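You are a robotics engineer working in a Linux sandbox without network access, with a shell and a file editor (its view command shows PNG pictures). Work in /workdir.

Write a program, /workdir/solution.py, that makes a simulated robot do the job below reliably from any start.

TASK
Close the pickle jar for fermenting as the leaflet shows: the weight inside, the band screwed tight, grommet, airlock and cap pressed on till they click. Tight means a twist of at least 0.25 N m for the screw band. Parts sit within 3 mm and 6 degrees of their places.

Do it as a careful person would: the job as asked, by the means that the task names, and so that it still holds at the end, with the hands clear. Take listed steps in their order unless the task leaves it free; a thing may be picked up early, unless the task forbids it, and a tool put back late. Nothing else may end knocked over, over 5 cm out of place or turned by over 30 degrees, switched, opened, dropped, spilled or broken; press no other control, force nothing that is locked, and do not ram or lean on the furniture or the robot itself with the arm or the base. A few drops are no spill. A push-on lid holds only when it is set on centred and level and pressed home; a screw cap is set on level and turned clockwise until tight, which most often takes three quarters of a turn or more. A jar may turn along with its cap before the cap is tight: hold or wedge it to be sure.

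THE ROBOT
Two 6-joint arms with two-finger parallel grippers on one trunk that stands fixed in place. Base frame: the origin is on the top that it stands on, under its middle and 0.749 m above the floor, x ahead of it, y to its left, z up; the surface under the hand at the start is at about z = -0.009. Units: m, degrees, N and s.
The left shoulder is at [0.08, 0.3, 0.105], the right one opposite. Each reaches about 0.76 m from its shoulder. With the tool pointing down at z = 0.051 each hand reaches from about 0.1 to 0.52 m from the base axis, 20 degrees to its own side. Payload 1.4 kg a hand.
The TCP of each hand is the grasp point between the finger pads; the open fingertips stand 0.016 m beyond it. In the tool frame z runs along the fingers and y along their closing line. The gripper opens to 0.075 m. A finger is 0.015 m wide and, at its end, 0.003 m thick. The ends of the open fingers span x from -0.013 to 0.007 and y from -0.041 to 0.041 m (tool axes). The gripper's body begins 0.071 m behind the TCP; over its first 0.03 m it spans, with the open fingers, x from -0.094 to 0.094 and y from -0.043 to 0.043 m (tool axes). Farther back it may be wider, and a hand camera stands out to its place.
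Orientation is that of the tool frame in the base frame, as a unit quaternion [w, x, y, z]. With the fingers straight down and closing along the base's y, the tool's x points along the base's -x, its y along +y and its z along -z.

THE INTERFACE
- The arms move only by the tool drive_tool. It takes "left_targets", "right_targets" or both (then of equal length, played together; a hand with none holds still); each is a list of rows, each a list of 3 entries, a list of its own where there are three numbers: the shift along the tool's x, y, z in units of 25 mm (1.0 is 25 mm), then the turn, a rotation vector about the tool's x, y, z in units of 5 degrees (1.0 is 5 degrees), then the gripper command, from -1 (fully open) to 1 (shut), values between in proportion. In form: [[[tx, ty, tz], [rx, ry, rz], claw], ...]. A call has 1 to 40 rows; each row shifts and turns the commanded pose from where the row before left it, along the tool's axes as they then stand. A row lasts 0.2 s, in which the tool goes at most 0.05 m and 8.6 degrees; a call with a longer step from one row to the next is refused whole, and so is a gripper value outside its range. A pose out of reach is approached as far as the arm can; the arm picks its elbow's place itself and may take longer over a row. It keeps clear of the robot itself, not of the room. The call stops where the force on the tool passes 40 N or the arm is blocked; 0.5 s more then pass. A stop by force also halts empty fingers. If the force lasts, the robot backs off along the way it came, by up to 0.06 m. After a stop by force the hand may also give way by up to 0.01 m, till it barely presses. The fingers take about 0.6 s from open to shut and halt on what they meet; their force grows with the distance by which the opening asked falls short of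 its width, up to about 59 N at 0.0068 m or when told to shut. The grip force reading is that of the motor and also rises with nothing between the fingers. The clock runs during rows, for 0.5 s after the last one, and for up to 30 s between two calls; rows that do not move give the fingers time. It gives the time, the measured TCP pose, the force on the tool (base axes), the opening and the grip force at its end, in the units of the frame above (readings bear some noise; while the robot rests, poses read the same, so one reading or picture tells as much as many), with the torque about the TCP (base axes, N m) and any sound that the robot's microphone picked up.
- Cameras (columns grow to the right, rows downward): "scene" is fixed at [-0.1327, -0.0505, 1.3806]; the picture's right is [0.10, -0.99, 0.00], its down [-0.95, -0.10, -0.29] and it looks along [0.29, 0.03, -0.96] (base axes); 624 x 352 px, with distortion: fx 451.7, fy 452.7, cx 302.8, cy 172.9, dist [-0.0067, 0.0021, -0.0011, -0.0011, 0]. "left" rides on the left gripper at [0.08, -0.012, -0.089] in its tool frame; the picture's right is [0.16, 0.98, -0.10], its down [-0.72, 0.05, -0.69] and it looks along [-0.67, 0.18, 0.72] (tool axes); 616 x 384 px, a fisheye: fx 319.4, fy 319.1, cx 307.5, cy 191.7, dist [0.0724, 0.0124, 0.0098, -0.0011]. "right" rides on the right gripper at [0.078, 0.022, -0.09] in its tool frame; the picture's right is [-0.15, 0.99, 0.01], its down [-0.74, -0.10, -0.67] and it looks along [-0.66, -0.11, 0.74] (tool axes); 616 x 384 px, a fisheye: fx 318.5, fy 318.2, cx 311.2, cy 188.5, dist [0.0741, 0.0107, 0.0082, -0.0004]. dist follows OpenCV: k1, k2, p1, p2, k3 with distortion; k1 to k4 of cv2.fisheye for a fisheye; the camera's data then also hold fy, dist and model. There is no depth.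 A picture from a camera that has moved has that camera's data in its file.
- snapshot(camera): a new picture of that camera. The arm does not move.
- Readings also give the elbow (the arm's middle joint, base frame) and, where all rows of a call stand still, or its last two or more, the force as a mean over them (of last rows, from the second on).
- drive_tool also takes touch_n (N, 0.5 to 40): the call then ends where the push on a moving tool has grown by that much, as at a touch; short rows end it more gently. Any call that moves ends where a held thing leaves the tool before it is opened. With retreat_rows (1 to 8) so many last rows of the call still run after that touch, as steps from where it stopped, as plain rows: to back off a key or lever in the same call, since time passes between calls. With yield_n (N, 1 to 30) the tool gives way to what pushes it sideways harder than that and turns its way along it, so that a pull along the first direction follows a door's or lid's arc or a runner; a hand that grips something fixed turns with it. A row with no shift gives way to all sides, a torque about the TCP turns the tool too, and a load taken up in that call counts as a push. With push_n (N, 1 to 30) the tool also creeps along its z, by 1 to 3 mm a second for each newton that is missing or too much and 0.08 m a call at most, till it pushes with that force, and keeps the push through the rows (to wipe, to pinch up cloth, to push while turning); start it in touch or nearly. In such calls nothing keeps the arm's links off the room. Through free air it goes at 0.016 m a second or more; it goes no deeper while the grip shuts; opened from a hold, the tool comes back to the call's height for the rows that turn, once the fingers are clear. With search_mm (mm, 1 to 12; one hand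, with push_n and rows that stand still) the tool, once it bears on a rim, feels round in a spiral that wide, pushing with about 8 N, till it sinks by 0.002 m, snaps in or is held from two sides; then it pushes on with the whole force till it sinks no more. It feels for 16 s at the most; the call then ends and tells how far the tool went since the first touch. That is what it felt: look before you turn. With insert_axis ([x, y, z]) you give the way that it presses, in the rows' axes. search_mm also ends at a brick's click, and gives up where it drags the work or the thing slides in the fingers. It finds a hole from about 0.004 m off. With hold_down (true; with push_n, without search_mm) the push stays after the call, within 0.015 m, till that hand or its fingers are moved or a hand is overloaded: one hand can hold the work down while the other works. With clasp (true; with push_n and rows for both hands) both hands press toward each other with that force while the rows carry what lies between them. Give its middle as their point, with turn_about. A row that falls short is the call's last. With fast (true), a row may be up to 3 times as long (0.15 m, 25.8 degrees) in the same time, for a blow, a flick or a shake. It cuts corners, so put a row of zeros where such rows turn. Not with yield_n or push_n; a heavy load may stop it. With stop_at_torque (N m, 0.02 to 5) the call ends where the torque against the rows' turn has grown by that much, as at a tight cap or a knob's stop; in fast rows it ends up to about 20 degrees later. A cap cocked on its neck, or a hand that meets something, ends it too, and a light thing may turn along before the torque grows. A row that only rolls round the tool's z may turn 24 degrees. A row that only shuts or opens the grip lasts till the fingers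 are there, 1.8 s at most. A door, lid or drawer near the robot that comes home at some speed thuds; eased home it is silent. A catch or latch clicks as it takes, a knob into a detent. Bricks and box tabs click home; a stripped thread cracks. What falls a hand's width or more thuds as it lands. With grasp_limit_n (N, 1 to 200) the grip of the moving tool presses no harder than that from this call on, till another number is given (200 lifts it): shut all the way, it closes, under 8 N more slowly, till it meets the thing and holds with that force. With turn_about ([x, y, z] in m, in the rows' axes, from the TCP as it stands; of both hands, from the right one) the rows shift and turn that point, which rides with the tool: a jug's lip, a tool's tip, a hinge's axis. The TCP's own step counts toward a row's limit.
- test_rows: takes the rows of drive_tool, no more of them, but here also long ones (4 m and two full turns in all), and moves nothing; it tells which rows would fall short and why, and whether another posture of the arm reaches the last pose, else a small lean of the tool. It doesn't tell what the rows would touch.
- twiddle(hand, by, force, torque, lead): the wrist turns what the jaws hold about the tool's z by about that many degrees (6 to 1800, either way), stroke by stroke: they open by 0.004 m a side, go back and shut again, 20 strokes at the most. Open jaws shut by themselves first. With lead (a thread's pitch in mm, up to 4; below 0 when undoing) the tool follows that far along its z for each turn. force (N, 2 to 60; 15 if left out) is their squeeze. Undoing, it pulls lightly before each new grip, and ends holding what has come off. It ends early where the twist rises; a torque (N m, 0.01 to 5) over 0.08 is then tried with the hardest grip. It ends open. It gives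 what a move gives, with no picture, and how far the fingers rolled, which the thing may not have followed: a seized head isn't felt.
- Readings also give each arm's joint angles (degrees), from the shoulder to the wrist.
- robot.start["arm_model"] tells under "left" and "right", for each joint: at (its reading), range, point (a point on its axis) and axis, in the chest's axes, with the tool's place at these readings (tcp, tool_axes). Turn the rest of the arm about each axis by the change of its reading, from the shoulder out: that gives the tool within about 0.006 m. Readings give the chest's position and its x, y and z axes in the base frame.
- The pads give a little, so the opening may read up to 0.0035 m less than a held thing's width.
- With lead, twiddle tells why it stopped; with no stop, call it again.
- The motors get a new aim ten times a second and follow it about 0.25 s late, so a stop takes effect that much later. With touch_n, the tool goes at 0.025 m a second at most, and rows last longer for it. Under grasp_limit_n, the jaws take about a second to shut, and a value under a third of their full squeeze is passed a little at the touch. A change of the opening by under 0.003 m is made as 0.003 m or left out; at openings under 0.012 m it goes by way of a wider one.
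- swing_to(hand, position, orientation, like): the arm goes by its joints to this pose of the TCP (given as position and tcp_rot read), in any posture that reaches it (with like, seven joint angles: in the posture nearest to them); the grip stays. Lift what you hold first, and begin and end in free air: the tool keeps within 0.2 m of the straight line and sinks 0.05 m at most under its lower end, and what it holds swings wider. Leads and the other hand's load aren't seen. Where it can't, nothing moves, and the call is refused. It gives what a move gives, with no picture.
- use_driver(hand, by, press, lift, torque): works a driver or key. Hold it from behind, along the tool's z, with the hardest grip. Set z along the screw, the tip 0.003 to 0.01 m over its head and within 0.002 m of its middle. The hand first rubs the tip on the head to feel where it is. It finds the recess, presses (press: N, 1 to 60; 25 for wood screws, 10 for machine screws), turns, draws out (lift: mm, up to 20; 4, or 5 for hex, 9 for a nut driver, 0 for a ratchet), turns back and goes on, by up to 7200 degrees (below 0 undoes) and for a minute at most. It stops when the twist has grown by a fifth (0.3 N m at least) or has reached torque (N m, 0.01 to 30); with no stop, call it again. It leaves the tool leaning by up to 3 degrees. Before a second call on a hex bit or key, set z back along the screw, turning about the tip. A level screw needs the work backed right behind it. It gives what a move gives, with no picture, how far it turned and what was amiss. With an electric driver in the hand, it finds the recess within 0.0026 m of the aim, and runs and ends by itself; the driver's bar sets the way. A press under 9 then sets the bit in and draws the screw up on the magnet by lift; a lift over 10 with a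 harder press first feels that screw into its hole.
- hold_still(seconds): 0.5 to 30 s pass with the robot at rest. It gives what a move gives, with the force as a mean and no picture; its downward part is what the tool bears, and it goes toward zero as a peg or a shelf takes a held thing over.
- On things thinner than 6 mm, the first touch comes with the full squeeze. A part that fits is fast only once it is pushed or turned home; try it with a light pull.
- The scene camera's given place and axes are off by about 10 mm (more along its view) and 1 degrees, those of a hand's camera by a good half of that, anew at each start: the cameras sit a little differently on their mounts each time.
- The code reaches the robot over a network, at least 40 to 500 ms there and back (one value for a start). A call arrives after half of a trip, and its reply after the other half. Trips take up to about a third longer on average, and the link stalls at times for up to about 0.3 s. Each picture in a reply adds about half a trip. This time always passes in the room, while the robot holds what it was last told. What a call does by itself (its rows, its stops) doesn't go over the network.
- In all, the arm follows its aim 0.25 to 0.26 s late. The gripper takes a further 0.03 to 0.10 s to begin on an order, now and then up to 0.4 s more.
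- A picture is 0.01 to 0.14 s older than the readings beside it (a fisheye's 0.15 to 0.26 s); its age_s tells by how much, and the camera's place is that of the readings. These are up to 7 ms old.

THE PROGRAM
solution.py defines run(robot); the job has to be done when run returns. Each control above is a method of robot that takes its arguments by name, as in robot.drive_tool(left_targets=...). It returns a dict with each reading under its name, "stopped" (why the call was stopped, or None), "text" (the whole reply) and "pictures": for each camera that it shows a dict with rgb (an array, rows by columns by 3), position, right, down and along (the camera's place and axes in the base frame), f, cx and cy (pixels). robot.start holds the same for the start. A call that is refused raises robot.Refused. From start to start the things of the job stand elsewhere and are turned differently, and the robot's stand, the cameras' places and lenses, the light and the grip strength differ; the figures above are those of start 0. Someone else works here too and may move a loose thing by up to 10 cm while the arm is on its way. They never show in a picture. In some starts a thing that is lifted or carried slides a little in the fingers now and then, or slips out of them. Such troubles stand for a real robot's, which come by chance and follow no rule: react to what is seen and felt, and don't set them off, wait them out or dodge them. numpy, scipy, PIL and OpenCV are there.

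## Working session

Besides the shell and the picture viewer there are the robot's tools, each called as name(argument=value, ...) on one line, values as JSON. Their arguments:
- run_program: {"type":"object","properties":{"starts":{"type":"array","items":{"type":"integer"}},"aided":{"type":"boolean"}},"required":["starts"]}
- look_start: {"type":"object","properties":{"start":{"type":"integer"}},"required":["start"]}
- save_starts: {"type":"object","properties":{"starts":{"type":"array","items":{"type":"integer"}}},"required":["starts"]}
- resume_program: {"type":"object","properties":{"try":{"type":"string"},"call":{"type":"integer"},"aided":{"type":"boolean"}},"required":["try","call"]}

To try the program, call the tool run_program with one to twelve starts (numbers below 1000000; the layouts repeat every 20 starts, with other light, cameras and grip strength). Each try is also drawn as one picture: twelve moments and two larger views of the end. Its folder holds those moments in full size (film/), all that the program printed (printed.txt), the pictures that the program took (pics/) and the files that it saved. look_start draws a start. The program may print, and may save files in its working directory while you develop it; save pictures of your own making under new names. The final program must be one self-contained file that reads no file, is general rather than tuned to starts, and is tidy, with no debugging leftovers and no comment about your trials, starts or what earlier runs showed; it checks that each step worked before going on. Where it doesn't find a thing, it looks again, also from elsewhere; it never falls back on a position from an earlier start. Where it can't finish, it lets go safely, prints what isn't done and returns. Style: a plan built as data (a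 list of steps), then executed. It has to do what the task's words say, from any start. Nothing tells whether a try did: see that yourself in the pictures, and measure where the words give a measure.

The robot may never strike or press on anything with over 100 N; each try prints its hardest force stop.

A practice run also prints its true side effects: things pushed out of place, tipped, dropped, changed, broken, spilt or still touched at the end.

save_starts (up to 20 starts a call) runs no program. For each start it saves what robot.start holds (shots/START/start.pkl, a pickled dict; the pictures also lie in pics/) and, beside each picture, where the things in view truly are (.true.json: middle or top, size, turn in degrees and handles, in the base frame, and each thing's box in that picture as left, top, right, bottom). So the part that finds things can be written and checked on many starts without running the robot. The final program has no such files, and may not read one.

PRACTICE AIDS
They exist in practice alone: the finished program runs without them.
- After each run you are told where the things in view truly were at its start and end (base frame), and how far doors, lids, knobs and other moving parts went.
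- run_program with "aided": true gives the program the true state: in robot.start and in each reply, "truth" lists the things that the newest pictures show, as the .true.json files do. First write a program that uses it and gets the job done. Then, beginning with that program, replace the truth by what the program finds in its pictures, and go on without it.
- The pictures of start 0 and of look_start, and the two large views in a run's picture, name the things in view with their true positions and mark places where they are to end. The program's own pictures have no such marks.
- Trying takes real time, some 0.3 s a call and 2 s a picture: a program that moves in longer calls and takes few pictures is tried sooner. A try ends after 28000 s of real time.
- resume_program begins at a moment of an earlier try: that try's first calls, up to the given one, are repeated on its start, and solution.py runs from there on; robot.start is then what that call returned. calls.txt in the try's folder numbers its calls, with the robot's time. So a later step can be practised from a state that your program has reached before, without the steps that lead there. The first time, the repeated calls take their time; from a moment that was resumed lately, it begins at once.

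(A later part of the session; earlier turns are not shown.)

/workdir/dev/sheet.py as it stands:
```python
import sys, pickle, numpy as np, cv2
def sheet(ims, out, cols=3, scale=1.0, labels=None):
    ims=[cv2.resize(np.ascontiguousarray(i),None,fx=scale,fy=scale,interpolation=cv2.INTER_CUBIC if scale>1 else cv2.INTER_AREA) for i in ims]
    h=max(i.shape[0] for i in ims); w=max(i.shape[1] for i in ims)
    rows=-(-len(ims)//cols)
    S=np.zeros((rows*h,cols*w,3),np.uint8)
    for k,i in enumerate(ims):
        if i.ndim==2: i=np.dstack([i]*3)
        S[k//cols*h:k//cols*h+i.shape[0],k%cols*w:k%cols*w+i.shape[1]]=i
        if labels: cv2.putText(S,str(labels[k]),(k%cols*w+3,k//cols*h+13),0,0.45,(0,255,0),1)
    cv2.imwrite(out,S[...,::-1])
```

```bash
cd /workdir && cat src/s4_world.py; cat build.sh dev/debug.py dev/inj2.py dev/ed.py dev/lg.sh
```

```text
# ---------------------------------------------------------------- the things of the job

# In the tool's axes: the middle of the fingers' ends, and their lowest corner when the hand is pitched.
PINCH, FINGERTIP = np.array([(0, 0, 11), (6, 0, 17)]) * MM
PINCH_HEIGHT = 7.5 * MM


@dataclass(frozen=True)
class Grip:
    """How a part is held. tip is the fingertips' height over its foot, offset their distance from its axis."""
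    tip: float
    width: float
    opening: float
    force: float
    offset: float = 0.0

    @property
    def height(self):
        return self.tip + PINCH_HEIGHT

    @property
    def play(self):
        """How far the part is likely to tilt across and about the fingers' closing line, and about its axis."""
        return np.array([3 if self.offset else 0.4, 0.7, 0.1]) * DEG


@dataclass(eq=False)
class Part:
    """A part: colour is its range of redness, blueness and lightness; it can lie at the inclinations rests."""
    name: str
    shape: Turned
    colour: list
    rests: tuple
    grip: Grip
    seat: float = 0.0
    proof: float = 0.3

    def likeness(self, views, pose):
        """The share of the part that shows its colour in the views, if it is at a pose. Undersides may be darker."""
        colour = self.colour - np.outer(UP, [0.6, 0]) * (pose.axis[2] < -0.5)
        core = [view.project(pose.to_world(self.shape.core)) for view in views]
        shown = np.array([sample(view.clear, pixels) for view, pixels in zip(views, core)])
        alike = np.array([view.likeness(pixels, colour) for view, pixels in zip(views, core)])
        return (shown * alike).sum() / (shown.sum() + 1)


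JAR = Part('jar', Turned.from_millimetres(
    [(0, 0), (39, 0), (39, 82), (22, 100), (0, 100)], [(22.5, 100), (42.2, 82), (42, 1.5)],
    [(27.2, 108, 27.2, 124), (42, 8, 42.3, 82), (39, 82, 22.5, 100), (42.2, 82, 26, 106), (39.1, 8, 39.1, 82)]),
    [(-0.15, 0.12), (-0.9, -0.24), (-0.9, 0.4)], (0,), Grip(0.106, 0.054, 0.075, 200), proof=0.13)
WEIGHT = Part('glass weight', Turned.from_millimetres(
    [(0, 0), (21.3, 0), (21.3, 10), (7, 10), (7, 23), (0, 23)], [(21.3, 10), (21.1, 0.4), (6.9, 23.2), (7, 10.5)],
    [(21.4, 0, 21.4, 10), (7, 10, 7, 23)]),
    [(-0.32, -0.09), (-0.2, 0.06), (-0.6, 0.4)], (0, 138), Grip(0.013, 0.014, 0.034, 30), seat=0.098, proof=0.14)
RING = Part('sealing ring', Turned.from_millimetres(
    [(20.1, 0), (23, 0), (23, 5), (27.1, 5), (27.1, 8), (20.1, 8)],
    [(27.1, 8), (20.1, 8), (27.1, 5), (20.1, 0), (23, 0)], [(27.1, 5, 27.1, 8)]),
    [(0.25, 1.5), (-1.1, 0.5), (-0.7, 0.7)], (0, 180), Grip(0.0035, 0.007, 0.024, 20, 0.0236), seat=0.119)
LID = Part('vented lid', Turned.from_millimetres(
    [(6.9, 6), (16.5, 6), (16.5, 0), (19.2, 0), (19.2, 6), (27.1, 6), (27.1, 9), (6.9, 9)],
    [(27.1, 9), (6.9, 9), (27.1, 6), (6.9, 6), (19.2, 0), (16.5, 0)], [(27.1, 6, 27.1, 9)]),
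    [(-0.18, 0.08), (-0.08, 0.28), (-0.15, 1.2)], (0, 180), Grip(0.005, 0.054, 0.074, 25), seat=0.121)
BAND = Part('screw band', Turned.from_millimetres(
    [(28, 0), (30.7, 0), (30.4, 20), (22.1, 20), (22.1, 17.5), (28, 17.5)],
    [(30.3, 20), (22.1, 20), (22.1, 17.5), (30.7, 0), (28, 0)], [(30.8, 0, 30.8, 20)]),
    [(0.03, 0.55), (-2.8, -0.3), (-0.9, 0.7)], (0, 90, 180), Grip(0.007, 0.061, 0.075, 200), seat=0.112)
GROMMET = Part('grommet', Turned.from_millimetres(
    [(4.5, 0), (6.1, 0), (6.1, 6), (10.6, 6), (10.6, 14), (4.5, 14)],
    [(10.6, 14), (10.6, 6.3), (6.1, 0), (4.5, 14), (4.5, 0)], [(10.6, 6, 10.6, 14), (6.1, 0, 6.1, 6)]),
    [(-0.2, 0.2), (-0.25, 0.3), (-3.0, -0.6)], (0, 52, 90, 180), Grip(0.0085, 0.022, 0.042, 12), seat=0.124, proof=0.22)
AIRLOCK = Part('airlock', Turned.from_millimetres(
    [(0, 13.5), (15, 13.5), (15.6, 59), (13.8, 59), (13.8, 58), (0, 58)],
    [(16, 59), (13, 58.6), (16, 13.3), (4.2, 0)], [(16, 13, 16, 59), (4.2, 0, 4.2, 13)]),
    [(-0.11, 0.05), (-0.06, 0.2), (-0.55, 0.3)], (0, 90, 180), Grip(0.028, 0.032, 0.054, 40), seat=0.125, proof=0.14)
FLOAT = Part('airlock float', Turned.from_millimetres(
    [(0, 27), (7.5, 27), (7.5, 0), (10.4, 0), (10.4, 30), (0, 30)], [(10.4, 30), (10.3, 0), (7.5, 0)],
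    [(10.3, 0, 10.4, 30)]),
    [(-2.2, -0.12), (0.18, 1.4), (-1.5, 0.6)], (0, 90, 180), Grip(0.022, 0.021, 0.042, 15), seat=0.149, proof=0.2)
CAP = Part('airlock cap', Turned.from_millimetres(
    [(0, 9), (16.5, 9), (16.5, 0), (19.3, 0), (19.3, 12), (0, 12)], [(19.3, 12), (19.1, 0), (16.5, 0), (16.5, 9)],
    [(19.2, 0, 19.3, 12)]),
    [(0.3, 3.0), (-1.8, 1.6), (-0.9, 0.7)], (0, 90, 180), Grip(0.004, 0.039, 0.060, 30), seat=0.175)
PARTS = [JAR, BAND, LID, RING, CAP, FLOAT, WEIGHT, GROMMET, AIRLOCK]

SOCKET, SOCKET_SIZE = np.array([0.12, 0.05, 0.0]), np.array([0.016, 0.016, 0.017])
LEAFLET_FACE = np.array([(-0.21, 0, 0.004), (0.21, 0, 0.004), (0.21, 0.149, 0.267), (-0.21, 0.149, 0.267)])
LEAFLET_BOX, LEAFLET_NORMAL = np.array([0.21, 0.097, 0.267]), np.array([0, -0.866, 0.5])
# The robot's fixed pieces as boxes (middle, half size): the plate under each arm, and the camera's mast.
FOOT_PLATE = np.array([0.04, 0.104, 0.021])
MAST = np.array([[(0, 0, 0), (0.056, 0.033, 0.045)], [(0, 0, 0), (0.033, 0.056, 0.045)],
                 [(0, 0, 0), (0.042, 0.038, 0.1)], [(-0.013, 0, 0.12), (0.026, 0.018, 0.02)],
                 [(-0.031, 0, 0.17), (0.03, 0.018, 0.03)], [(-0.097, 0, 0.35), (0.074, 0.018, 0.15)]])


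def stack(parts):
    """One body made of parts in their places on the jar."""
    return Turned([section + [0, part.seat] for part in parts for section in part.shape.sections],
                  np.vstack([part.shape.rims + [0, part.seat] for part in parts]),
                  np.vstack([part.shape.walls + [0, part.seat] for part in parts]))


def spot_leaflet(views, board):
    """The pose of the leaflet, which stands on the table behind the board."""
    face = Wire(list(zip(LEAFLET_FACE, np.roll(LEAFLET_FACE, 1, 0))), 0.02)
    places = board.to_world(grid(spread(0.45, 0.008), np.arange(0.12, 0.35, 0.008), [0])) * FLAT
    views = [copy(view) for view in views]
    for view in views:
        width = 0.006 / view.pixel_size(view.eye * FLAT)
        view.soft_grain = blurred(view.grain, width) - blurred(view.grain, 3 * width)
    found = [pose for axes in about(UP, spread(14, 2) * DEG) @ board.axes
             for pose in best_shifts(views, face, Pose((board.place - BOARD_SIZE) * UP, axes), places, 2)]
    return best_of(fit(views, face, pose, [0.02, 0.02, MM], [1e-3, 1e-3, 3 * DEG], (8, 5, 3, 2))
                   for pose in sorted(found, key=lambda pose: -pose.support)[:8])


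class World:
    """What is known of the table: board, leaflet, where the parts are and which of them are on the jar."""

    def __init__(self, views, arms):
        self.board = calibrate(views, spot_board(views))
        self.fixtures = [(arm.model.stand.to_world(arm.model.linkage.base), FOOT_PLATE) for arm in arms] + list(MAST)
        for view in views:
            anchor(view, self.board)
        balance_colours(views, self.board)
        self.table = self.board.place[2] - BOARD_SIZE[2]
        self.leaflet = spot_leaflet(views, self.board)
        self.poses, self.fitted = {}, []

    def note(self, part, pose, strictness=1.0):
        """Keeps a pose of a part if the pictures bear it out, and tells whether they do."""
        if pose.support > strictness * part.proof:
            self.poses[part] = pose
        return self.poses.get(part) is pose

    def beyond_board(self, points):
        return box_distance(self.board.to_own(points)[..., :2], BOARD_SIZE[:2] / 2)

    def odds(self, points):
        """How likely it is that a part has strayed as far from the board as these points, from 0 to 1."""
        return 1 / (1 + (np.maximum(0, self.beyond_board(points)) / 0.2) ** 3)

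    def ground(self, points):
        return self.table + BOARD_SIZE[2] * (self.beyond_board(points) < 0)

    def shape(self, part):
        """The shape of a part; the jar's includes what has been fitted to it."""
        return stack([JAR] + self.fitted) if part is JAR else part.shape

    def seat_shape(self, *added):
        """What shows best where the next part has to go: the parts that close the jar, or else the jar."""
        parts = self.fitted + list(added)
        if len(parts) > 1:
            return stack(parts[1:])
        return Turned(stack([JAR] + parts).sections, JAR.shape.rims, JAR.shape.walls)

    def seat_proof(self):
        return 0.25 if RING in self.fitted else JAR.proof

    def on_jar(self, point):
        if JAR not in self.poses:
            return False
        offset = point - self.poses[JAR].place
        return norm(offset * FLAT) < 0.035 and offset[2] > 0.08

    def room(self, points, radii, ignore=(), low=False):
        """The least gap between sets of spheres and the things on the table. Those that are low may skim the ground."""
        on_board, on_leaflet = self.board.to_own(points), self.leaflet.to_own(points)
        heights = np.array([on_board[..., 2], points[..., 2] - self.table]) - radii
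        over_board, over_table = np.where(low, 3 * (heights + 2 * MM), heights)
        ground = np.minimum(over_table, np.maximum(over_board, self.beyond_board(points) - radii - 2 * MM))
        leaflet = np.maximum(box_distance(on_leaflet - LEAFLET_BOX * LEFT, LEAFLET_BOX), on_leaflet @ LEAFLET_NORMAL)
        neighbours = np.maximum(WORK_AREA[1, 1] - abs(points[..., 1]), points[..., 2] - LEAFLET_BOX[2])
        wall = 2 * LEAFLET_BOX[1] - on_leaflet[..., 1]
        gaps = [leaflet - 8 * MM, neighbours, wall - 0.015, box_distance(on_board - SOCKET, SOCKET_SIZE)]
        gaps += [box_distance(points - middle, half) for middle, half in self.fixtures]
        gaps += [self.shape(part).distance(pose.to_own(points)) for part, pose in self.poses.items()
                 if part not in ignore]
        return np.minimum(np.min(gaps, 0) - radii, ground).min(-1)

    def standing(self, point):
        """The pose of what stands upright on the ground under a point."""
        return upright(point * FLAT + self.ground(point) * UP)

    def resting(self, shape, spot, axis):
        """The pose of a shape that is lowered on to the ground with its middle over a spot."""
        pose = Pose(spot - shape.middle * axis, frame(axis))
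        hull = pose.to_world(shape.hull)
        hull = np.vstack([hull, (hull + np.roll(hull, 4, 0)) / 2, (hull + np.roll(hull, 6, 0)) / 2])
        return Pose(pose.place + (self.ground(hull) - hull[:, 2]).max() * UP, pose.axes)

    def ways_to_rest(self, part, spot):
        """Poses in which a part could lie with its middle near a spot, the upright one first."""
        if part is AIRLOCK and norm(self.board.to_own(spot)[:2] - SOCKET[:2]) < 0.015:
            return [upright(self.board.to_world(SOCKET) + 4 * MM * UP)]
        if part is not JAR and self.on_jar(spot):
            return [Pose(spot - part.shape.middle * axis, frame(axis)) for axis in inclined((0, 8, 17, 30), 30)]
        axes = inclined(part.rests, 15)
        if abs(self.beyond_board(spot)) < part.shape.radius + 5 * MM:
            out = unit(self.beyond_board(spot + MM * np.eye(3)) - self.beyond_board(spot))
            tipped = about(np.cross(UP, out), np.arange(0, 60, 8) * DEG)
            axes = np.vstack([axes] + [tipped @ axis for axis in axes if abs(axis[2]) > 0.99])
        return [self.standing(spot)] + [self.resting(part.shape, spot, axis) for axis in axes[1:]]

    def charted(self, views, chart, height, measure):
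        """A map of what measure makes of each view's pixels, for the points at a height over the ground."""
        points = chart.points + along(blurred(self.ground(chart.points), 3) + height, UP)
        total, weight = 0, 0.3
        for view in views:
            shown = view.sees(points) * np.minimum(1, MM / view.pixel_size(points))
            total, weight = total + along(shown, np.atleast_3d(measure(view, view.project(points)))), weight + shown
        return along(1 / weight, total)

    def likely_spots(self, views, part):
        """Places where a part was, and where the views show a patch of its colour and size, or its top rim."""
        chart, shape = Chart(2 * MM), part.shape
        offsets = chart.offsets(shape.radius + 0.014)
        reach, (rim_radius, rim_height) = norm(offsets), shape.rims[0]
        inside = (reach < shape.radius) & (reach > shape.sections[0][:, 0].min() - 3 * MM)
        outside = (reach > shape.radius + 4 * MM) & (reach < shape.radius + 0.014)
        rim, doubled = abs(reach - rim_radius) < 2 * MM, np.pi - 2 * bearing(offsets)

        def alike(view, pixels):
            return view.likeness(pixels, part.colour)

        def alike_and_odd(view, pixels):
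            return alike(view, pixels) * oddness_of(sample(view.image, pixels))

        low = min(rim_height, 0.015)
        colour = self.charted(views, chart, rim_height if part in (JAR, AIRLOCK) else low, alike)
        grain = self.charted(views, chart, rim_height, lambda view, pixels: grain_of(sample(view.image, pixels)))
        patch = filtered(colour, inside / inside.sum())
        circle = sum(filtered(grain[..., i], rim * wave(doubled)) for i, wave in enumerate((np.cos, np.sin)))
        maps = [circle * patch, patch - filtered(colour, outside / outside.sum()), circle]
        maps += [filtered(self.charted(views, chart, low, alike_and_odd), inside)] if part is not JAR else []
        spots = [self.board.to_world(SOCKET) * FLAT] if part is AIRLOCK else []
        spots += [self.poses[part].at(shape.middle) * FLAT] if part in self.poses else []
        for scores in maps:
            spots += [spot for spot, _ in chart.peaks(scores * self.odds(chart.points), 2, 2 * shape.radius)
                      if all(norm(spot - other) > 6 * MM for other in spots)]
        return spots

    def match(self, views, part, guesses, reach, benefit=0.0):
        """The best fit of a part near any of the guesses, of which the first is the likeliest.

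        Its support counts both edges and colour; benefit is the share of it that a wrong colour leaves.
        """
        shape, middle = self.shape(part), guesses[0].at(part.shape.middle)
        views = [view for view in views if view.sees(guesses[0].to_world(shape.core)).mean() > 0.4]
        views = sorted(views, key=lambda view: view.pixel_size(middle))[:5]
        if not views:
            return Pose(guesses[0].place, guesses[0].axes)
        steps = spread(reach, max(reach / 9, 2 * views[0].pixel_size(middle)))
        shifts = grid(steps, steps, [-3 * MM, 0, 3 * MM])
        first, *others = (best_shifts(views, shape, guess, shifts, 1)[0] for guess in guesses)
        wide = round(np.clip(2 * MM / views[0].pixel_size(middle), 3, 5))
        found = [fit(views, shape, first, [2 * MM, 2 * MM, MM], 3 * DEG, (3, 2, 2), shape.middle)]
        found += [fit(views, shape, start, 3 * MM, 7 * DEG, (wide, wide - 1, 2, 2, 2), shape.middle)
                  for start in sorted(others, key=lambda pose: -pose.support)[:6]]
        for pose in found:
            pose.support *= min(1, benefit + 1.5 * part.likeness(views, pose))
            pose.support *= 1 if pose is found[0] else 0.8 + 0.12 * max(0, pose.axis[2])
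        return max(found, key=lambda pose: pose.support * extent(views, shape, pose) ** 0.5)

    def right_way_round(self, views, part, pose, expected):
        """A pose or its end-for-end twin, whichever explains the views better; in doubt, the expected way up."""
        if part in (JAR, WEIGHT) or self.on_jar(pose.place) or part is AIRLOCK and pose.axis[2] > 0.7:
            return pose
        shape = part.shape
        twin = pose.turned(about(pose.axes[:, 0], np.pi), pose.at(shape.walls[0, :, 1].mean()))
        twin = fit(views, shape, twin, 3 * MM, 3 * DEG, (3, 2, 2), shape.middle)
        twin.support = pose.support

        def merit(each):
            shade = hollowness(views, shape, each) if part in (FLOAT, CAP) else 0
            hover = abs(self.resting(shape, each.at(shape.middle), each.axis).place - each.place)[2]
            return evidence(views, shape, each) + 120 * shade - 50 * shape.radius * hover / MM + each.axis @ expected

        return max(pose, twin, key=merit)

    def search(self, views, part):
        """The best match of a part anywhere on the table that other things do not hide."""
        others = [pose.to_world(self.shape(other).hull) for other, pose in self.poses.items() if other is not part]
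        views = [view.without(*others) for view in views]
        fixed = [self.leaflet.to_world(LEAFLET_FACE)] + [middle + half * CUBE for middle, half in self.fixtures]
        open_views = [view.without(*fixed, *view.arms) for view in views]
        found = [self.match(views, part, self.ways_to_rest(part, spot), 0.012)
                 for spot in self.likely_spots(open_views, part)]
        rough = max(found, key=lambda pose: pose.support * self.odds(pose.place))
        fine = self.match(views, part, self.ways_to_rest(part, rough.at(part.shape.middle) * FLAT), 6 * MM)
        return self.right_way_round(views, part, best_of([rough, fine]), 3 * UP)
#!/bin/sh
cd /workdir; cat src/s[0-9]_*.py > solution.py; [ "$1" = final ] || cat dev/debug.py $1 >> solution.py; python -c "import ast;ast.parse(open('solution.py').read())"; wc -l solution.py


# ================= development instrumentation
import pickle as _pk, traceback as _tb, time as _tm, sys as _sys
_N = {'jar': 'pickle jar'}
class _D: log = []; rec = []; truth = {}; n = 0; crops = []; depth = 0; job = None; t = 0; last = {}
def _L(*a): _D.log.append(f'{_D.n:4d} ' + ' ' * _D.depth + ' '.join(str(x) for x in a))
def _f(v, k=1e3, d=1): return '(' + ' '.join(f'{x * k:.{d}f}' for x in np.ravel(v)) + ')'
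def _rel(part):
    if part is None: return ""
    t, j = _D.truth.get(_N.get(part.name, part.name)), _D.truth.get('pickle jar')
    if not t or not j: return ''
    if part is JAR or norm(np.array(t['centre'][:2]) - j['centre'][:2]) > .04: return f"T{_f(t['centre'], d=0)} t{t['tilt']}"
    return f"T{_f(np.r_[np.array(t['centre'][:2]) - j['centre'][:2], t['centre'][2] - t['size'][2] / 2 - j['foot_top_z'][0] - part.seat], d=0)} t{t['tilt']}" + (f" y{t['yaw']:.0f}/{j['yaw']:.0f}" if part is BAND else '') + (f" JT{j['tilt']}" if j['tilt'] else '')
class _Robot:
    def __init__(self, r):
        self.r, self.start, self.Refused = r, r.start, r.Refused; self.keep('start', {}, r.start)
    def keep(self, name, kw, res):
        _D.truth.update({t['name']: t for t in res.get('truth', [])}); _D.t = res.get('time_s', _D.t); _D.last = res
        _D.rec.append((name, kw, {k: ({c: {a: b for a, b in p.items() if a != 'rgb'} for c, p in v.items()} if k == 'pictures' else v) for k, v in res.items() if k != 'text'}))
    def __getattr__(self, name):
        def call(**kw):
            _D.n += 1
            if _D.n > _MAXCALLS: raise KeyboardInterrupt('call budget')
            try: res = getattr(self.r, name)(**kw)
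            except self.Refused as e: _L('REFUSED', name, e); _D.rec.append((name, kw, str(e))); raise
            self.keep(name, kw, res)
            extra = {k: v for k, v in res.items() if not (k.startswith(('left_', 'right_', 'chest')) or 'allow' in k or 'so far' in k or k.startswith('stopped in') or k in ('text', 'truth', 'pictures', 'time_s', 'taken')) and v}
            if extra: _L('!', name, extra)
            return {k: v for k, v in res.items() if k != 'truth'}
        return call
def _crop(view, shape, pose, label, size=220):
    P = shape.edges(view, pose)[0]
    if not len(P): return
    U = view.project(P); u = (U.max(0) + U.min(0)) / 2; k = size / (np.ptp(U, axis=0).max() + 24)
    M = np.array([[-k, 0, size / 2 + k * u[0]], [0, -k, size / 2 + k * u[1]]])
    im = cv2.warpAffine(view.image, M, (size, size), flags=cv2.INTER_CUBIC)
    im = (255 * (im / max(np.percentile(im, 99.5), 1)).clip(0, 1) ** 0.7).astype(np.uint8)
    for p, c in zip(U @ M[:, :2].T + M[:, 2], sample(view.clear, U)):
        if c > .5: cv2.circle(im, tuple((p * 16).astype(int)), 6, (0, 0, 255), -1, cv2.LINE_AA, 4)
    for col, w in (((0, 0, 0), 3), ((0, 255, 0), 1)): cv2.putText(im, f'{_D.n} {label} {pose.support:.2f}', (2, 12), 0, .42, col, w)
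    _D.crops.append((_D.n, label, cv2.imencode('.jpg', im[..., ::-1])[1]))
def _safe(f, *a, **k):
    try: return f(*a, **k)
    except Exception as e: return f'DEBUG ERROR {e!r}'
def _wrap(owner, name, before=None, after=None):
    ns = globals()
    if not (name in ns if owner is None else hasattr(owner, name)): return
    f = ns[name] if owner is None else getattr(owner, name)
    def g(*a, **k):
        if before: _L(_safe(before, *a, **k))
        _D.depth += bool(before); caller = _sys._getframe(1).f_code.co_name
        try: r = f(*a, **k)
        finally: _D.depth -= bool(before)
        _D.caller = caller
        if after:
            m = _safe(after, r, *a, **k)
            if m: _L(m)
        return r
    if owner is None: ns[name] = g
    else: setattr(owner, name, g)
def _tilt(p): return f'{angle_between(p.axis, UP) / DEG:.1f}'
def _drive(r, a, aims, **k):
    part = a.load or getattr(_D, 'part', None); mine = ''
    w = _D.job.world
    if a.load and w and JAR in w.poses and a.load is not JAR and norm((a.held.place - w.poses[JAR].place) * FLAT) < .04:
        mine = f'me{_f(a.held.at(part.shape.middle) - w.poses[JAR].at(part.seat + part.shape.middle))} t{_tilt(a.held)}'
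    return f"{a.side[0]} n{len(aims)} {_f(a.tool.place, d=0)} e{_f(a.reading.place - a.aim.place)} F{_f(a.force, 1, 0)} Mz{a.moment[2]:.2f} w{a.width * 1e3:.1f} {mine} {_rel(part) if part else ''}"
_wrap(Arm, 'drive', None, _drive)
def _sight(r, view, shape, guesses, reach, tilt, pivot):
    side = [a.side[0] for a in _D.job.arms if a.model is view.source]
    _crop(view, shape, r, f'{_D.caller[:9]} {side[0] if side else "s"}')
    return f'sight {_D.caller} {side} r{shape.radius * 1e3:.0f} s{r.support:.2f} d{_f(r.at(pivot) - guesses[0].at(pivot))} ax{_f(r.axis[:2], 1 / DEG)} sd{_f(np.sqrt(np.diag(r.doubt)[:3]))}'
_wrap(None, 'sight', None, _sight)
def _match(r, w, views, part, *a):
    if len(views) == 1: _crop(views[0], w.shape(part), r, 'match')
_wrap(World, 'match', None, _match)
_wrap(World, 'note', None, lambda r, w, part, pose, *a: f'note {part.name} {r} s{pose.support:.2f} {_f(pose.at(part.shape.middle), d=0)} t{_tilt(pose)} {_rel(part)}')
_wrap(Job, 'choose_grip', None, lambda r, j, arm, part, *a, **k: _D.caller == 'grasp' and f'grip {arm.side} cost {r[0]:.1f} q{_f(arm.model.joints(r[1]), 1 / DEG, 0)} pitch {angle_between(r[1].axis, -j.world.poses[part].axis) / DEG:.0f}')
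for _n in ('sight_seat', 'sight_gap'): _wrap(Job, _n, None, lambda r, j, arm, *a: f'SEAT {arm.load.name} {"own" if a else "side"} ' + (f'mid{_f(arm.held.at(arm.load.shape.middle) - r[0][0] - (arm.load.seat + arm.load.shape.middle - j.world.seat_shape().height) * UP)}' if r else 'none') + f' t{_tilt(arm.held)} {_rel(arm.load)}')
_wrap(Job, 'check_hold', None, lambda r, j, arm, *a, **k: f'hold {arm.load.name} {_f(arm.hold.at(arm.load.grip.height) - PINCH)} ax{_f(arm.hold.axis[:2], 1 / DEG)}')
_wrap(Job, 'watch', None, lambda r, j, arm, point, **k: f'watch {arm.side} {r} q{_f(arm.joints, 1 / DEG, 0)} d{norm(arm.model.camera_on(arm.tool).place - point):.2f}')
_wrap(Arm, 'lower', lambda arm, t, *a, **k: f'lower {a}', lambda r, arm, *a, **k: f'LOWERED {r * 1e3:.1f} {_rel(arm.load)}')
_wrap(None, 'blend', None, lambda r, e: f'blend {_f(r)} of ' + ' '.join(_f(v) for v, _ in e) if _D.caller == 'inspect' and norm(e[0][0]) > 0 else None)
for _n in ('take', 'find', 'let_go', 'set_down', 'present', 'twist', 'recover', 'push_home', 'rearrange', 'press_again'): _wrap(Job, _n, lambda *a, _n=_n, **k: _n)
for _n in ('inspect', 'glimpse'): _wrap(Job, _n, lambda j, p: 'inspect', lambda r, j, p: f'INSPECT {p.name} {r} ' + (f'me{_f(j.world.poses[p].at(p.shape.middle) - j.world.poses[JAR].at(p.seat + p.shape.middle))} t{_tilt(j.world.poses[p])} ' if p in j.world.poses else '') + _rel(p))
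_wrap(Part, 'likeness', None, lambda r, p, v, pose: f'like {r:.2f}' if _D.caller in ('inspect', 'glimpse') else None)
_wrap(Job, 'present', None, lambda arm, j, s: f'PRESENTED {s.part.name} {arm.side[0]} p{angle_between(arm.tool.axis, -UP) / DEG:.0f} me{_f(arm.held.at(s.part.shape.middle) - j.world.poses[JAR].at(s.part.seat + s.part.shape.middle))} {_rel(s.part)}')
_wrap(Job, 'weigh_height', None, lambda r, j, p, h, d: f'weigh {h * 1e3:.1f} -> {_f(j.world.poses[p].place)}')
def _step(job, step): _D.job = job; _D.part = step.part; return f'=== {step.words} t={_D.t}'
_wrap(None, 'carry_out', _step)
_wrap(Job, 'survey', lambda j, s: setattr(_D, 'job', j) or 'survey')
def _P(p): return p and (p.place, p.axes)
def _look(r, j, arm=None):
    w = j.world
    _D.looks.append(dict(n=_D.n, side=arm.side if arm else 'scene', cam=(r.eye, r.axes), caller=_D.caller, truth=dict(_D.truth), pic=len(_D.looks) + 1,
        arms={a.side: dict(reading=_P(a.reading), width=a.width, load=a.load and a.load.name, hold=_P(a.hold), errors=a.model.errors, cast=a.model.cast, mount=_P(a.model.mount)) for a in j.arms},
        scene=(j.scene_camera.errors, j.scene_camera.cast),
        world=w and dict(board=_P(w.board), leaflet=_P(w.leaflet), poses={p.name: _P(x) for p, x in w.poses.items()}, fitted=[p.name for p in w.fitted])))
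_D.looks = []
_wrap(Job, 'look', None, _look)
_print, _run = print, run
def print(*a): _L('PRINT', *a); _print(_D.n, *a)
_MAXCALLS = 1100
def run(robot):
    t0 = _tm.process_time()
    try: _run(_Robot(robot))
    except BaseException: _L(_tb.format_exc()[-600:]); _print(_tb.format_exc()[-300:])
    finally:
        _L('END', f't={_D.t} cpu={_tm.process_time() - t0:.0f}', *[f'{p.name.split()[-1][:4]}:{_rel(p)[1:]}' for p in PARTS])
        open('log.txt', 'w').write('\n'.join(_D.log)); _pk.dump(_D.rec, open('rec.pkl', 'wb')); _pk.dump(_D.looks, open('looks.pkl', 'wb')); _pk.dump(_D.crops, open('crops.pkl', 'wb'))

_own = Arm.own_room
def _strict(self, *a):
    lid = _D.truth.get('vented lid')
    near = lid and norm(np.array(lid['centre'][:2]) - [0.154, 0.321]) < 0.01
    return _own(self, *a) - 0.006 * bool(near)
Arm.own_room = _strict
def sub(f,a,b,n=1):
    import glob
    f=glob.glob(f'/workdir/src/s{f}_*.py')[0] if isinstance(f,int) else f
    s=open(f).read(); assert s.count(a)==1 or (n==0 and a in s),(f,s.count(a),a); open(f,'w').write(s.replace(a,b))
def between(f,a,b,new):
    """replace from start of a up to start of b"""
    import glob
    f=glob.glob(f'/workdir/src/s{f}_*.py')[0] if isinstance(f,int) else f
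    s=open(f).read(); assert s.count(a)==1,(f,s.count(a),a); i=s.index(a); j=s.index(b,i+len(a)) if b else len(s); open(f,'w').write(s[:i]+new+s[j:])
#!/bin/sh
# lg.sh run start from to [exclude-regex]
awk -v a=${3:-0} -v b=${4:-99999} '$1+0>=a && $1+0<=b' /workdir/runs/$(printf %03d $1)_start$2/log.txt | grep -Ev "${5:-zzzz}" | sed 's/  */ /g' | cut -c1-170
```

```bash
cd /workdir/dev && grep -n "===\|PRINT" ../runs/031_start218/log.txt | cut -c1-150; grep -n "===\|PRINT" ../runs/031_start216/log.txt | cut -c1-150;  grep -n "===\|PRINT" ../runs/031_start213/log.txt | cut -c1-150; cat common.py | head -80
```

```text
1:   0 === look over the table t=0.0
41:  27 === stand the jar where both hands reach it t=68.9
114:  59 === lay the weight into the jar t=157.9
206:  92 === lay the sealing ring on the rim t=219.0
342: 143 === lay the lid on the ring t=323.1
467: 191 === screw the band tight t=409.0
576: 236  PRINT Setback: there is no room to turn the band.
619: 254  PRINT Setback: the jar is not where it was.
642: 272  PRINT Setback: the jar is nowhere to be seen.
660: 287  PRINT Setback: the jar is nowhere to be seen.
678: 302  PRINT Setback: the jar is nowhere to be seen.
696: 317  PRINT Setback: the jar is nowhere to be seen.
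713: 332  PRINT Setback: the jar is nowhere to be seen.
730: 347  PRINT Setback: the jar is nowhere to be seen.
764: 360 PRINT Not done: screw the band tight; press the grommet into the lid; press the airlock into the grommet; put the float into the airlock; pre
1:   0 === look over the table t=0.0
25:  27 === stand the jar where both hands reach it t=60.4
62:  52 === lay the weight into the jar t=129.1
166: 112 === lay the sealing ring on the rim t=215.9
248: 157 === lay the lid on the ring t=286.6
329: 201 === screw the band tight t=354.1
400: 246  PRINT Setback: there is no room to turn the band.
418: 257  PRINT Setback: the screw band slipped out of the fingers.
605: 402 === press the grommet into the lid t=701.2
678: 449 === press the airlock into the grommet t=767.9
760: 501 === put the float into the airlock t=846.4
845: 553 === press the cap on the airlock t=920.7
935: 609 PRINT The jar is closed.
1:   0 === look over the table t=0.0
25:  27 === stand the jar where both hands reach it t=64.5
68:  58 === lay the weight into the jar t=146.8
156: 109 === lay the sealing ring on the rim t=241.0
330: 231  PRINT Setback: the sealing ring does not sit in its place.
436: 301  PRINT Setback: the sealing ring slipped out of the fingers.
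455: 307 === lay the lid on the ring t=537.5
592: 385 === screw the band tight t=678.6
857: 604 === press the grommet into the lid t=1064.5
1061: 766 === press the airlock into the grommet t=1291.6
1126: 807 === put the float into the airlock t=1371.3
1208: 856 === press the cap on the airlock t=1450.3
1283: 903 PRINT The jar is closed.
import pickle,json,glob,sys,os,time
os.environ['OMP_NUM_THREADS']=os.environ['OPENBLAS_NUM_THREADS']='1'
for _f in sorted(glob.glob('/workdir/src/s[0-9]_*.py')): exec(compile(open(_f).read(),_f,'exec'))
from sheet import sheet
cv2.setNumThreads(1)
np.set_printoptions(linewidth=220,suppress=True,precision=2)
NAMES={'pickle jar':'jar','glass weight':'weight','sealing ring':'ring','vented lid':'lid','airlock float':'float','screw band':'band','grommet':'grommet','airlock':'airlock','airlock cap':'cap','pickling board':'board','pickling leaflet':'leaflet'}
def rd(r,h): return Pose(np.array(r[h+'_position']),Rotation.from_quat(np.roll(r[h+'_tcp_rot'],-1)).as_matrix())
def survey_log(s): return pickle.load(open(glob.glob(f'/workdir/runs/01[01]_start{s}/log.pkl')[0],'rb'))
def crop(view, P, size=310, marks=True, pad=24):
    U = view.project(P); u = (U.max(0) + U.min(0)) / 2; k = size / (np.ptp(U, axis=0).max() + pad)
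    M = np.array([[-k, 0, size / 2 + k * u[0]], [0, -k, size / 2 + k * u[1]]])
    im = cv2.warpAffine(view.image, M, (size, size), flags=cv2.INTER_CUBIC)
    im = (255 * (im / max(np.percentile(im, 99.5),1)).clip(0, 1) ** 0.7).astype(np.uint8)
    if marks:
        for p,c in zip(U @ M[:, :2].T + M[:, 2],sample(view.clear,U)): cv2.circle(im, tuple((p * 16).astype(int)), 8, (0, 0, 255) if c>.5 else (255,0,255), -1, cv2.LINE_AA, 4)
    return im
def overlay(view, P, im=None, col=(0,255,255)):
    im = view.image.clip(0,255).astype(np.uint8) if im is None else im
    for p in view.project(P):
        if abs(p).max()<2000: cv2.circle(im, tuple((p * 16).astype(int)), 10, col, -1, cv2.LINE_AA, 4)
    return im
def pmap(f,xs):
    import multiprocessing as mp
    with mp.get_context('fork').Pool(2) as p: return p.map(f,xs,1)
def load_survey(s):
    L=survey_log(s); st=L[0]; M={}
    for i,h in enumerate(('left','right')):
        K=Linkage(st['arm_model'][h],np.array(st['chest position']))
        M[h]=ArmModel(K,rd(st,h),View(st['pictures'][h]),st[h+'_gripper_width'])
    M['scene']=FixedCamera()
    V=[View(L[3]['pictures']['scene'],M['scene'])]
    for e in L[4:]:
        h=e['cam']; V.append(M[h].view(e['pictures'][h],e['read'][h+'_gripper_width']))
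    for e in L[1:3]:
        h=e['cam']; V.append(M[h].view(e['pictures'][h],e['read'][h+'_gripper_width']))
    for v,e in zip(V,L[3:]):
        v.arms=[x for h in('left','right') for x in M[h].bodies(M[h].linkage.joints(rd(e['read'],h).place,rd(e['read'],h).axes),e['read'][h+'_gripper_width'])[:2 if e['cam']==h else None]]
    T={}
    for e in L: T.update({NAMES[t['name']]:t for t in e['truth'] if t['name'] in NAMES})
    return M,V,T
def foot(t): return np.r_[t['centre'][:2],t['foot_top_z'][0]]
def calibrated(s):
    M,V,T=load_survey(s); E,b=pickle.load(open('/workdir/dev/cal.pkl','rb'))[s]; b=Pose(*b)
    for h in M: M[h].errors=E[h]
    for v in V: v.place()
    tb=T['board']; G=b.carrying(Pose(np.zeros(3),np.eye(3)).seen_from(Pose(foot(tb)+.015*UP,about(UP,tb['yaw']*DEG))))
    return M,V,T,b,G
def run_views(path,s):
    M,V,T,b,G=calibrated(s); out=[]
    for e in pickle.load(open(f'/workdir/runs/{path}_start{s}/log.pkl','rb')):
        T=dict(T); T.update({NAMES[t['name']]:t for t in e.get('truth',[]) if t['name'] in NAMES})
        h=e.get('cam')
        if h in('left','right') and e['read']:
            v=M[h].view(e['pictures'][h],e['read'][h+'_gripper_width']); v.tag=e['tag']; v.T=T; v.side=h; v.w=e['read'][h+'_gripper_width']; out.append(v)
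    return M,out,b,G
class Fake:
    class Refused(Exception): pass
BY={p.name:p for p in PARTS}; BY['pickle jar']=JAR
def _p(x): return x and Pose(*x)
def rundir(run,s): return f'/workdir/runs/{run:03d}_start{s}'
class Replay:
    def __init__(self,run,s=None):
        self.dir=rundir(run,s) if s is not None else run; self.rec=pickle.load(open(self.dir+'/rec.pkl','rb')); self.looks=pickle.load(open(self.dir+'/looks.pkl','rb'))
        self.files=sorted((f for f in glob.glob(self.dir+'/pics/*.png') if not f.split('/')[-1].startswith('000_')),key=lambda f:int(f.split('/')[-1].split('_')[0]))
        r=Fake(); r.start=self.rec[0][2]
        for c,p in r.start['pictures'].items(): p['rgb']=cv2.imread(f'{self.dir}/pics/000_{c}.png')[...,::-1]
        self.job=Job(r); self.name=self.dir.split('/')[-1].replace('_start',':')
    def at(self,n):
        L=n if isinstance(n,dict) else next(l for l in self.looks if l['n']==n); J=self.job
        for a in J.arms:
            d=L['arms'][a.side]; a.reading=_p(d['reading']); a.width=a.opening=d['width']; a.load=BY.get(d['load']); a.hold=_p(d['hold']); a.model.errors=d['errors']; a.model.cast=d['cast']
        J.scene_camera.errors,J.scene_camera.cast=L['scene']
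        w=L['world']
        if w:
            W=J.world=World.__new__(World); W.board=_p(w['board']); W.fixtures=[(a.model.stand.to_world(a.model.linkage.base), FOOT_PLATE) for a in J.arms]+list(MAST); W.leaflet=_p(w['leaflet']); W.table=W.board.place[2]-BOARD_SIZE[2]; W.poses={BY[k]:_p(v) for k,v in w['poses'].items()}; W.fitted=[BY[k] for k in w['fitted']]
        pic=dict(self.rec[L['n']][2]['pictures'][L['side']]); f=self.files[L['pic']-1]; assert L['side'] in f; pic['rgb']=cv2.imread(f)[...,::-1]
        arm={a.side:a for a in J.arms}.get(L['side'])
        v=arm.model.view(pic,arm.width) if arm else View(pic,J.scene_camera)
        v.arms=[b for e in J.arms for b in e.model.bodies(e.joints,e.width)[:2 if e is arm else None]]
```

```bash
cd /workdir/dev && ./lg.sh 31 218 191 256 'sight |blend' | cut -c1-150 | head -120
```

```text
 191 like 0.56
 191 INSPECT vented lid True me(0.1 -0.2 -0.1) t0.5 T(0 0 -0) t0
 191 === screw the band tight t=409.0
 191 present
 191 take
 191 grip left cost 2.6 q(-3 86 -107 38 1 -2) pitch 18
 191 grip right cost inf q(64 16 0 -17 9 -118) pitch 10
 192 ! drive_tool {'head pan, tilt': [21.6, 52.2]}
 192 r n20 (216 -450 267) e(0.5 0.1 -0.1) F(-0 -0 -1) Mz0.00 w74.9 T(363 288 23) t0
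 193 ! drive_tool {'head pan, tilt': [21.6, 52.2]}
 193 l n17 (346 290 79) e(-0.1 1.0 0.1) F(-0 1 1) Mz0.04 w74.5 T(363 288 23) t0
 194 note screw band True s0.65 (365 289 21) t0.2 T(363 288 23) t0
 194 weigh 11.8 -> (364.4 288.6 11.4)
 194 grip left cost 3.3 q(-3 85 -106 37 1 -2) pitch 18
 195 ! drive_tool {'head pan, tilt': [21.6, 52.2]}
 195 l n6 (358 290 44) e(-0.5 1.4 0.4) F(-0 -0 1) Mz0.04 w74.5 T(363 288 23) t0
 196 ! drive_tool {'head pan, tilt': [21.6, 52.2]}
 196 l n3 (358 288 43) e(-1.0 0.9 -0.6) F(-2 1 -0) Mz0.03 w74.5 T(363 288 23) t0
 196 lower (4, 0.005)
 197 ! drive_tool {'head pan, tilt': [21.6, 52.2]}
 197 l n3 (360 288 41) e(-1.0 1.0 -0.1) F(-1 1 1) Mz0.02 w74.5 T(363 288 23) t0
 198 ! drive_tool {'head pan, tilt': [21.6, 52.2]}
 198 l n3 (361 289 39) e(-0.3 1.7 0.5) F(-1 0 1) Mz0.05 w74.5 T(363 288 23) t0
 199 ! drive_tool {'head pan, tilt': [21.6, 52.2]}
 199 l n3 (361 289 37) e(-0.4 1.4 0.4) F(0 1 2) Mz-0.03 w74.5 T(363 288 23) t0
 200 ! drive_tool {'head pan, tilt': [21.6, 52.2]}
 200 l n3 (361 288 35) e(0.1 0.6 0.7) F(-1 1 1) Mz0.02 w74.5 T(363 288 23) t0
 201 ! drive_tool {'head pan, tilt': [21.6, 52.2]}
 201 l n3 (361 288 33) e(-0.1 0.6 0.5) F(-0 0 2) Mz0.06 w74.5 T(363 288 23) t0
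 202 ! drive_tool {'head pan, tilt': [21.6, 52.2]}
 202 l n3 (360 288 31) e(-0.1 0.5 0.3) F(0 0 2) Mz-0.01 w74.5 T(363 288 23) t0
 203 ! drive_tool {'head pan, tilt': [21.6, 52.2]}
 203 l n3 (361 288 30) e(-0.4 0.4 0.9) F(-2 0 5) Mz-0.02 w74.5 T(363 288 23) t0
 204 ! drive_tool {'head pan, tilt': [21.6, 52.2]}
 204 l n3 (360 288 29) e(1.9 0.2 2.7) F(-1 1 9) Mz-0.03 w74.5 T(363 288 23) t0
 204 LOWERED -0.1 
 204 weigh 11.3 -> (364.4 288.6 11.3)
 205 ! drive_tool {'head pan, tilt': [21.6, 52.2]}
 205 l n5 (361 288 35) e(-0.1 -0.1 -0.7) F(2 1 -0) Mz-0.02 w74.5 T(363 288 23) t0
 206 ! drive_tool {'head pan, tilt': [21.6, 52.2]}
 206 l n3 (362 288 36) e(0.6 -0.3 -0.5) F(4 -0 0) Mz-0.01 w74.5 T(363 288 23) t0
 207 ! drive_tool {'head pan, tilt': [21.6, 52.2]}
 207 l n2 (361 289 36) e(0.2 0.5 -0.9) F(1 0 -0) Mz-0.01 w61.6 T(363 287 23) t0
 208 ! drive_tool {'head pan, tilt': [21.6, 52.2]}
 208 l n2 (361 289 36) e(0.1 0.4 -0.8) F(0 0 0) Mz0.00 w60.8 T(363 287 23) t0
 209 ! drive_tool {'head pan, tilt': [21.6, 52.2]}
 209 l n5 (362 289 49) e(0.8 0.4 -1.3) F(-0 -0 -2) Mz0.01 w60.8 T(364 287 36) t0
 210 ! drive_tool {'head pan, tilt': [21.6, 52.2]}
 210 l n4 (362 290 66) e(0.9 0.5 -0.9) F(-1 0 -2) Mz0.02 w60.8 T(364 287 52) t0
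 211 hold screw band (0.5 -0.0 -0.7) ax(-17.4 0.2)
 212 ! drive_tool {'head pan, tilt': [21.6, 52.2]}
 212 l n21 (244 -78 192) e(-0.7 1.1 0.6) F(0 -1 1) Mz0.04 w60.4 me(-0.7 1.2 43.7) t1.3 T(-1 3 44) t7 y31/-131
 213 hold screw band (0.8 0.1 -1.5) ax(-12.3 0.1)
 213 SEAT screw band own mid(-0.8 2.8 46.3) t6.6 T(-1 3 44) t7 y31/-131
 214 ! drive_tool {'head pan, tilt': [21.6, 52.2]}
 214 l n3 (244 -80 180) e(-0.6 1.0 0.9) F(-0 1 -0) Mz-0.01 w60.4 me(-0.9 1.5 32.9) t4.2 T(0 1 33) t5 y31/-131
 214 watch right False q(-44 114 -78 -1 -1 0) d0.34
 215 ! drive_tool {'head pan, tilt': [21.6, 52.2]}
 215 l n3 (244 -79 172) e(-1.3 1.4 -1.1) F(3 -6 3) Mz-0.01 w60.4 me(-1.7 2.1 24.8) t3.6 T(-1 2 24) t4 y31/-131
 216 ! drive_tool {'head pan, tilt': [21.6, 52.2]}
 216 l n3 (246 -80 174) e(-0.6 1.6 -0.0) F(0 -1 0) Mz-0.01 w60.4 me(0.2 1.0 26.9) t4.2 T(0 1 26) t4 y31/-131
 217 ! drive_tool {'head pan, tilt': [21.6, 52.2]}
 217 l n3 (245 -81 173) e(-1.1 1.2 -0.4) F(1 -3 2) Mz-0.04 w60.4 me(-0.7 0.3 25.8) t4.0 T(0 1 25) t4 y31/-131
 218 hold screw band (0.8 0.3 -1.3) ax(-12.0 0.1)
 218 SEAT screw band own mid(2.1 -2.7 20.6) t4.3 T(0 1 25) t4 y31/-131
 219 ! drive_tool {'head pan, tilt': [21.6, 52.2]}
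 219 l n3 (245 -81 174) e(0.4 0.0 0.1) F(-1 2 -2) Mz0.04 w60.4 me(0.8 -0.9 26.3) t4.5 T(0 1 26) t4 y30/-131
 220 ! drive_tool {'head pan, tilt': [21.6, 52.2]}
 220 l n3 (243 -80 174) e(0.1 0.2 -0.1) F(-1 2 -1) Mz0.00 w60.4 me(-0.4 0.4 25.9) t4.1 T(-1 2 26) t4 y30/-131
 221 hold screw band (0.7 0.1 -1.4) ax(-12.1 0.1)
 221 SEAT screw band own mid(-0.9 2.1 28.6) t4.1 T(-1 2 26) t4 y30/-131
 221 PRESENTED screw band l p16 me(-0.4 0.6 25.5) T(-1 2 26) t4 y30/-131
 222 ! drive_tool {'head pan, tilt': [21.6, 52.2]}
 222 l n3 (244 -80 169) e(0.3 0.5 -0.3) F(-3 6 -4) Mz0.03 w60.4 me(-0.2 0.6 20.7) t3.1 T(-1 2 21) t3 y30/-131
 222 lower (5, 0.001)
 223 ! drive_tool {'head pan, tilt': [21.6, 52.2]}
 223 l n3 (243 -79 166) e(-0.4 1.4 -0.7) F(1 -2 1) Mz-0.01 w60.4 me(-0.9 1.7 17.8) t2.7 T(-1 3 18) t3 y30/-131
 224 ! drive_tool {'head pan, tilt': [21.6, 52.2]}
 224 l n3 (244 -82 165) e(0.1 0.5 0.5) F(-3 5 -3) Mz-0.01 w60.4 me(0.4 -0.8 17.0) t2.0 T(0 0 17) t2 y30/-131
 225 ! drive_tool {'head pan, tilt': [21.6, 52.2]}
 225 l n3 (244 -81 162) e(-0.2 0.6 -0.9) F(3 -5 3) Mz0.00 w60.4 me(0.1 -0.3 13.6) t1.6 T(-1 1 13) t2 y30/-131
 226 ! drive_tool {'head pan, tilt': [21.6, 52.2]}
 226 l n3 (244 -81 160) e(-0.4 0.2 -1.2) F(3 -6 3) Mz0.00 w60.4 me(-0.3 -0.3 11.3) t1.8 T(-1 1 11) t2 y30/-131
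 227 ! drive_tool {'head pan, tilt': [21.6, 52.2]}
 227 l n3 (244 -81 159) e(-0.6 0.7 -0.1) F(-1 2 -1) Mz0.00 w60.4 me(-0.1 -0.1 10.3) t0.8 T(-1 1 10) t1 y30/-131
 228 ! drive_tool {'head pan, tilt': [21.6, 52.2]}
 228 l n3 (244 -82 158) e(-0.9 0.7 1.0) F(1 -2 2) Mz0.01 w60.4 me(-0.1 -0.6 9.4) t0.8 T(0 0 10) t1 y30/-131
 229 ! drive_tool {'head pan, tilt': [21.6, 52.2]}
 229 l n3 (245 -83 155) e(0.2 -0.4 0.3) F(3 -5 4) Mz0.02 w60.4 me(1.2 -1.4 6.7) t0.8 T(0 0 7) t0 y30/-131
 230 ! drive_tool {'head pan, tilt': [21.6, 52.2]}
 230 l n3 (245 -83 155) e(0.5 -1.6 1.8) F(-1 2 1) Mz0.01 w60.4 me(0.7 -1.8 6.3) t0.6 T(0 0 7) t0 y30/-131
 231 ! drive_tool {'head pan, tilt': [21.6, 52.2]}
 231 l n3 (245 -83 154) e(0.3 -1.3 3.4) F(-1 4 2) Mz0.03 w60.4 me(0.7 -2.0 5.9) t0.6 T(0 0 7) t0 y30/-131
 231 LOWERED -1.1 T(0 0 7) t0 y30/-131
 232 hold screw band (0.6 -0.0 -1.1) ax(-12.7 0.1)
 232 twist
 233 ! drive_tool {'head pan, tilt': [21.6, 52.2]}
 233 l n3 (245 -83 155) e(0.3 -0.7 1.5) F(3 -5 7) Mz0.01 w60.4 me(0.7 -2.0 6.6) t0.2 T(0 0 7) t0 y30/-131
 234 ! drive_tool {'head pan, tilt': [21.6, 52.2]}
 234 l n9 (245 -84 155) e(-2.9 4.6 1.8) F(3 -5 7) Mz0.09 w60.4 me(0.3 -2.5 6.8) t0.4 T(0 0 7) t0 y11/-132
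 235 ! drive_tool {'head pan, tilt': [21.6, 52.2]}
 235 l n2 (245 -83 155) e(-2.7 4.9 2.0) F(1 -0 0) Mz-0.01 w74.5 T(0 0 7) t0 y11/-132
 236 PRINT Setback: there is no room to turn the band.
 236 recover
 237 ! drive_tool {'head pan, tilt': [21.6, 52.2]}
 237 l n6 (245 -83 188) e(-0.7 1.0 -1.5) F(1 -2 1) Mz-0.05 w74.5 T(0 0 7) t0 y11/-132
 237 present
 237 take
 237 grip left cost 3.6 q(-63 65 -53 9 1 -2) pitch 22
 237 grip right cost 1.5 q(50 88 -80 5 -1 3) pitch 10
 238 ! drive_tool {'head pan, tilt': [21.6, 52.2]}
 238 l n35 (212 464 275) e(0.6 1.6 -0.3) F(1 1 2) Mz0.01 w74.5 T(0 0 7) t0 y11/-132
 239 ! drive_tool {'head pan, tilt': [21.6, 52.2]}
 239 r n22 (239 -92 200) e(0.7 0.1 -0.2) F(-2 -2 -2) Mz0.00 w74.9 T(0 0 7) t0 y11/-132
 240 note screw band True s0.66 (248 -83 140) t0.4 T(0 0 7) t0 y11/-132
 240 grip right cost 2.2 q(50 87 -79 5 -1 2) pitch 10
 241 ! drive_tool {'head pan, tilt': [21.6, 52.2]}
 241 r n6 (246 -86 164) e(0.0 -0.7 0.1) F(-0 0 2) Mz0.00 w74.9 T(0 0 7) t0 y11/-132
 242 ! drive_tool {'head pan, tilt': [21.6, 52.2]}
 242 r n5 (247 -86 155) e(-0.5 -1.3 -0.5) F(0 2 1) Mz-0.03 w74.9 T(0 0 7) t0 y11/-132
```

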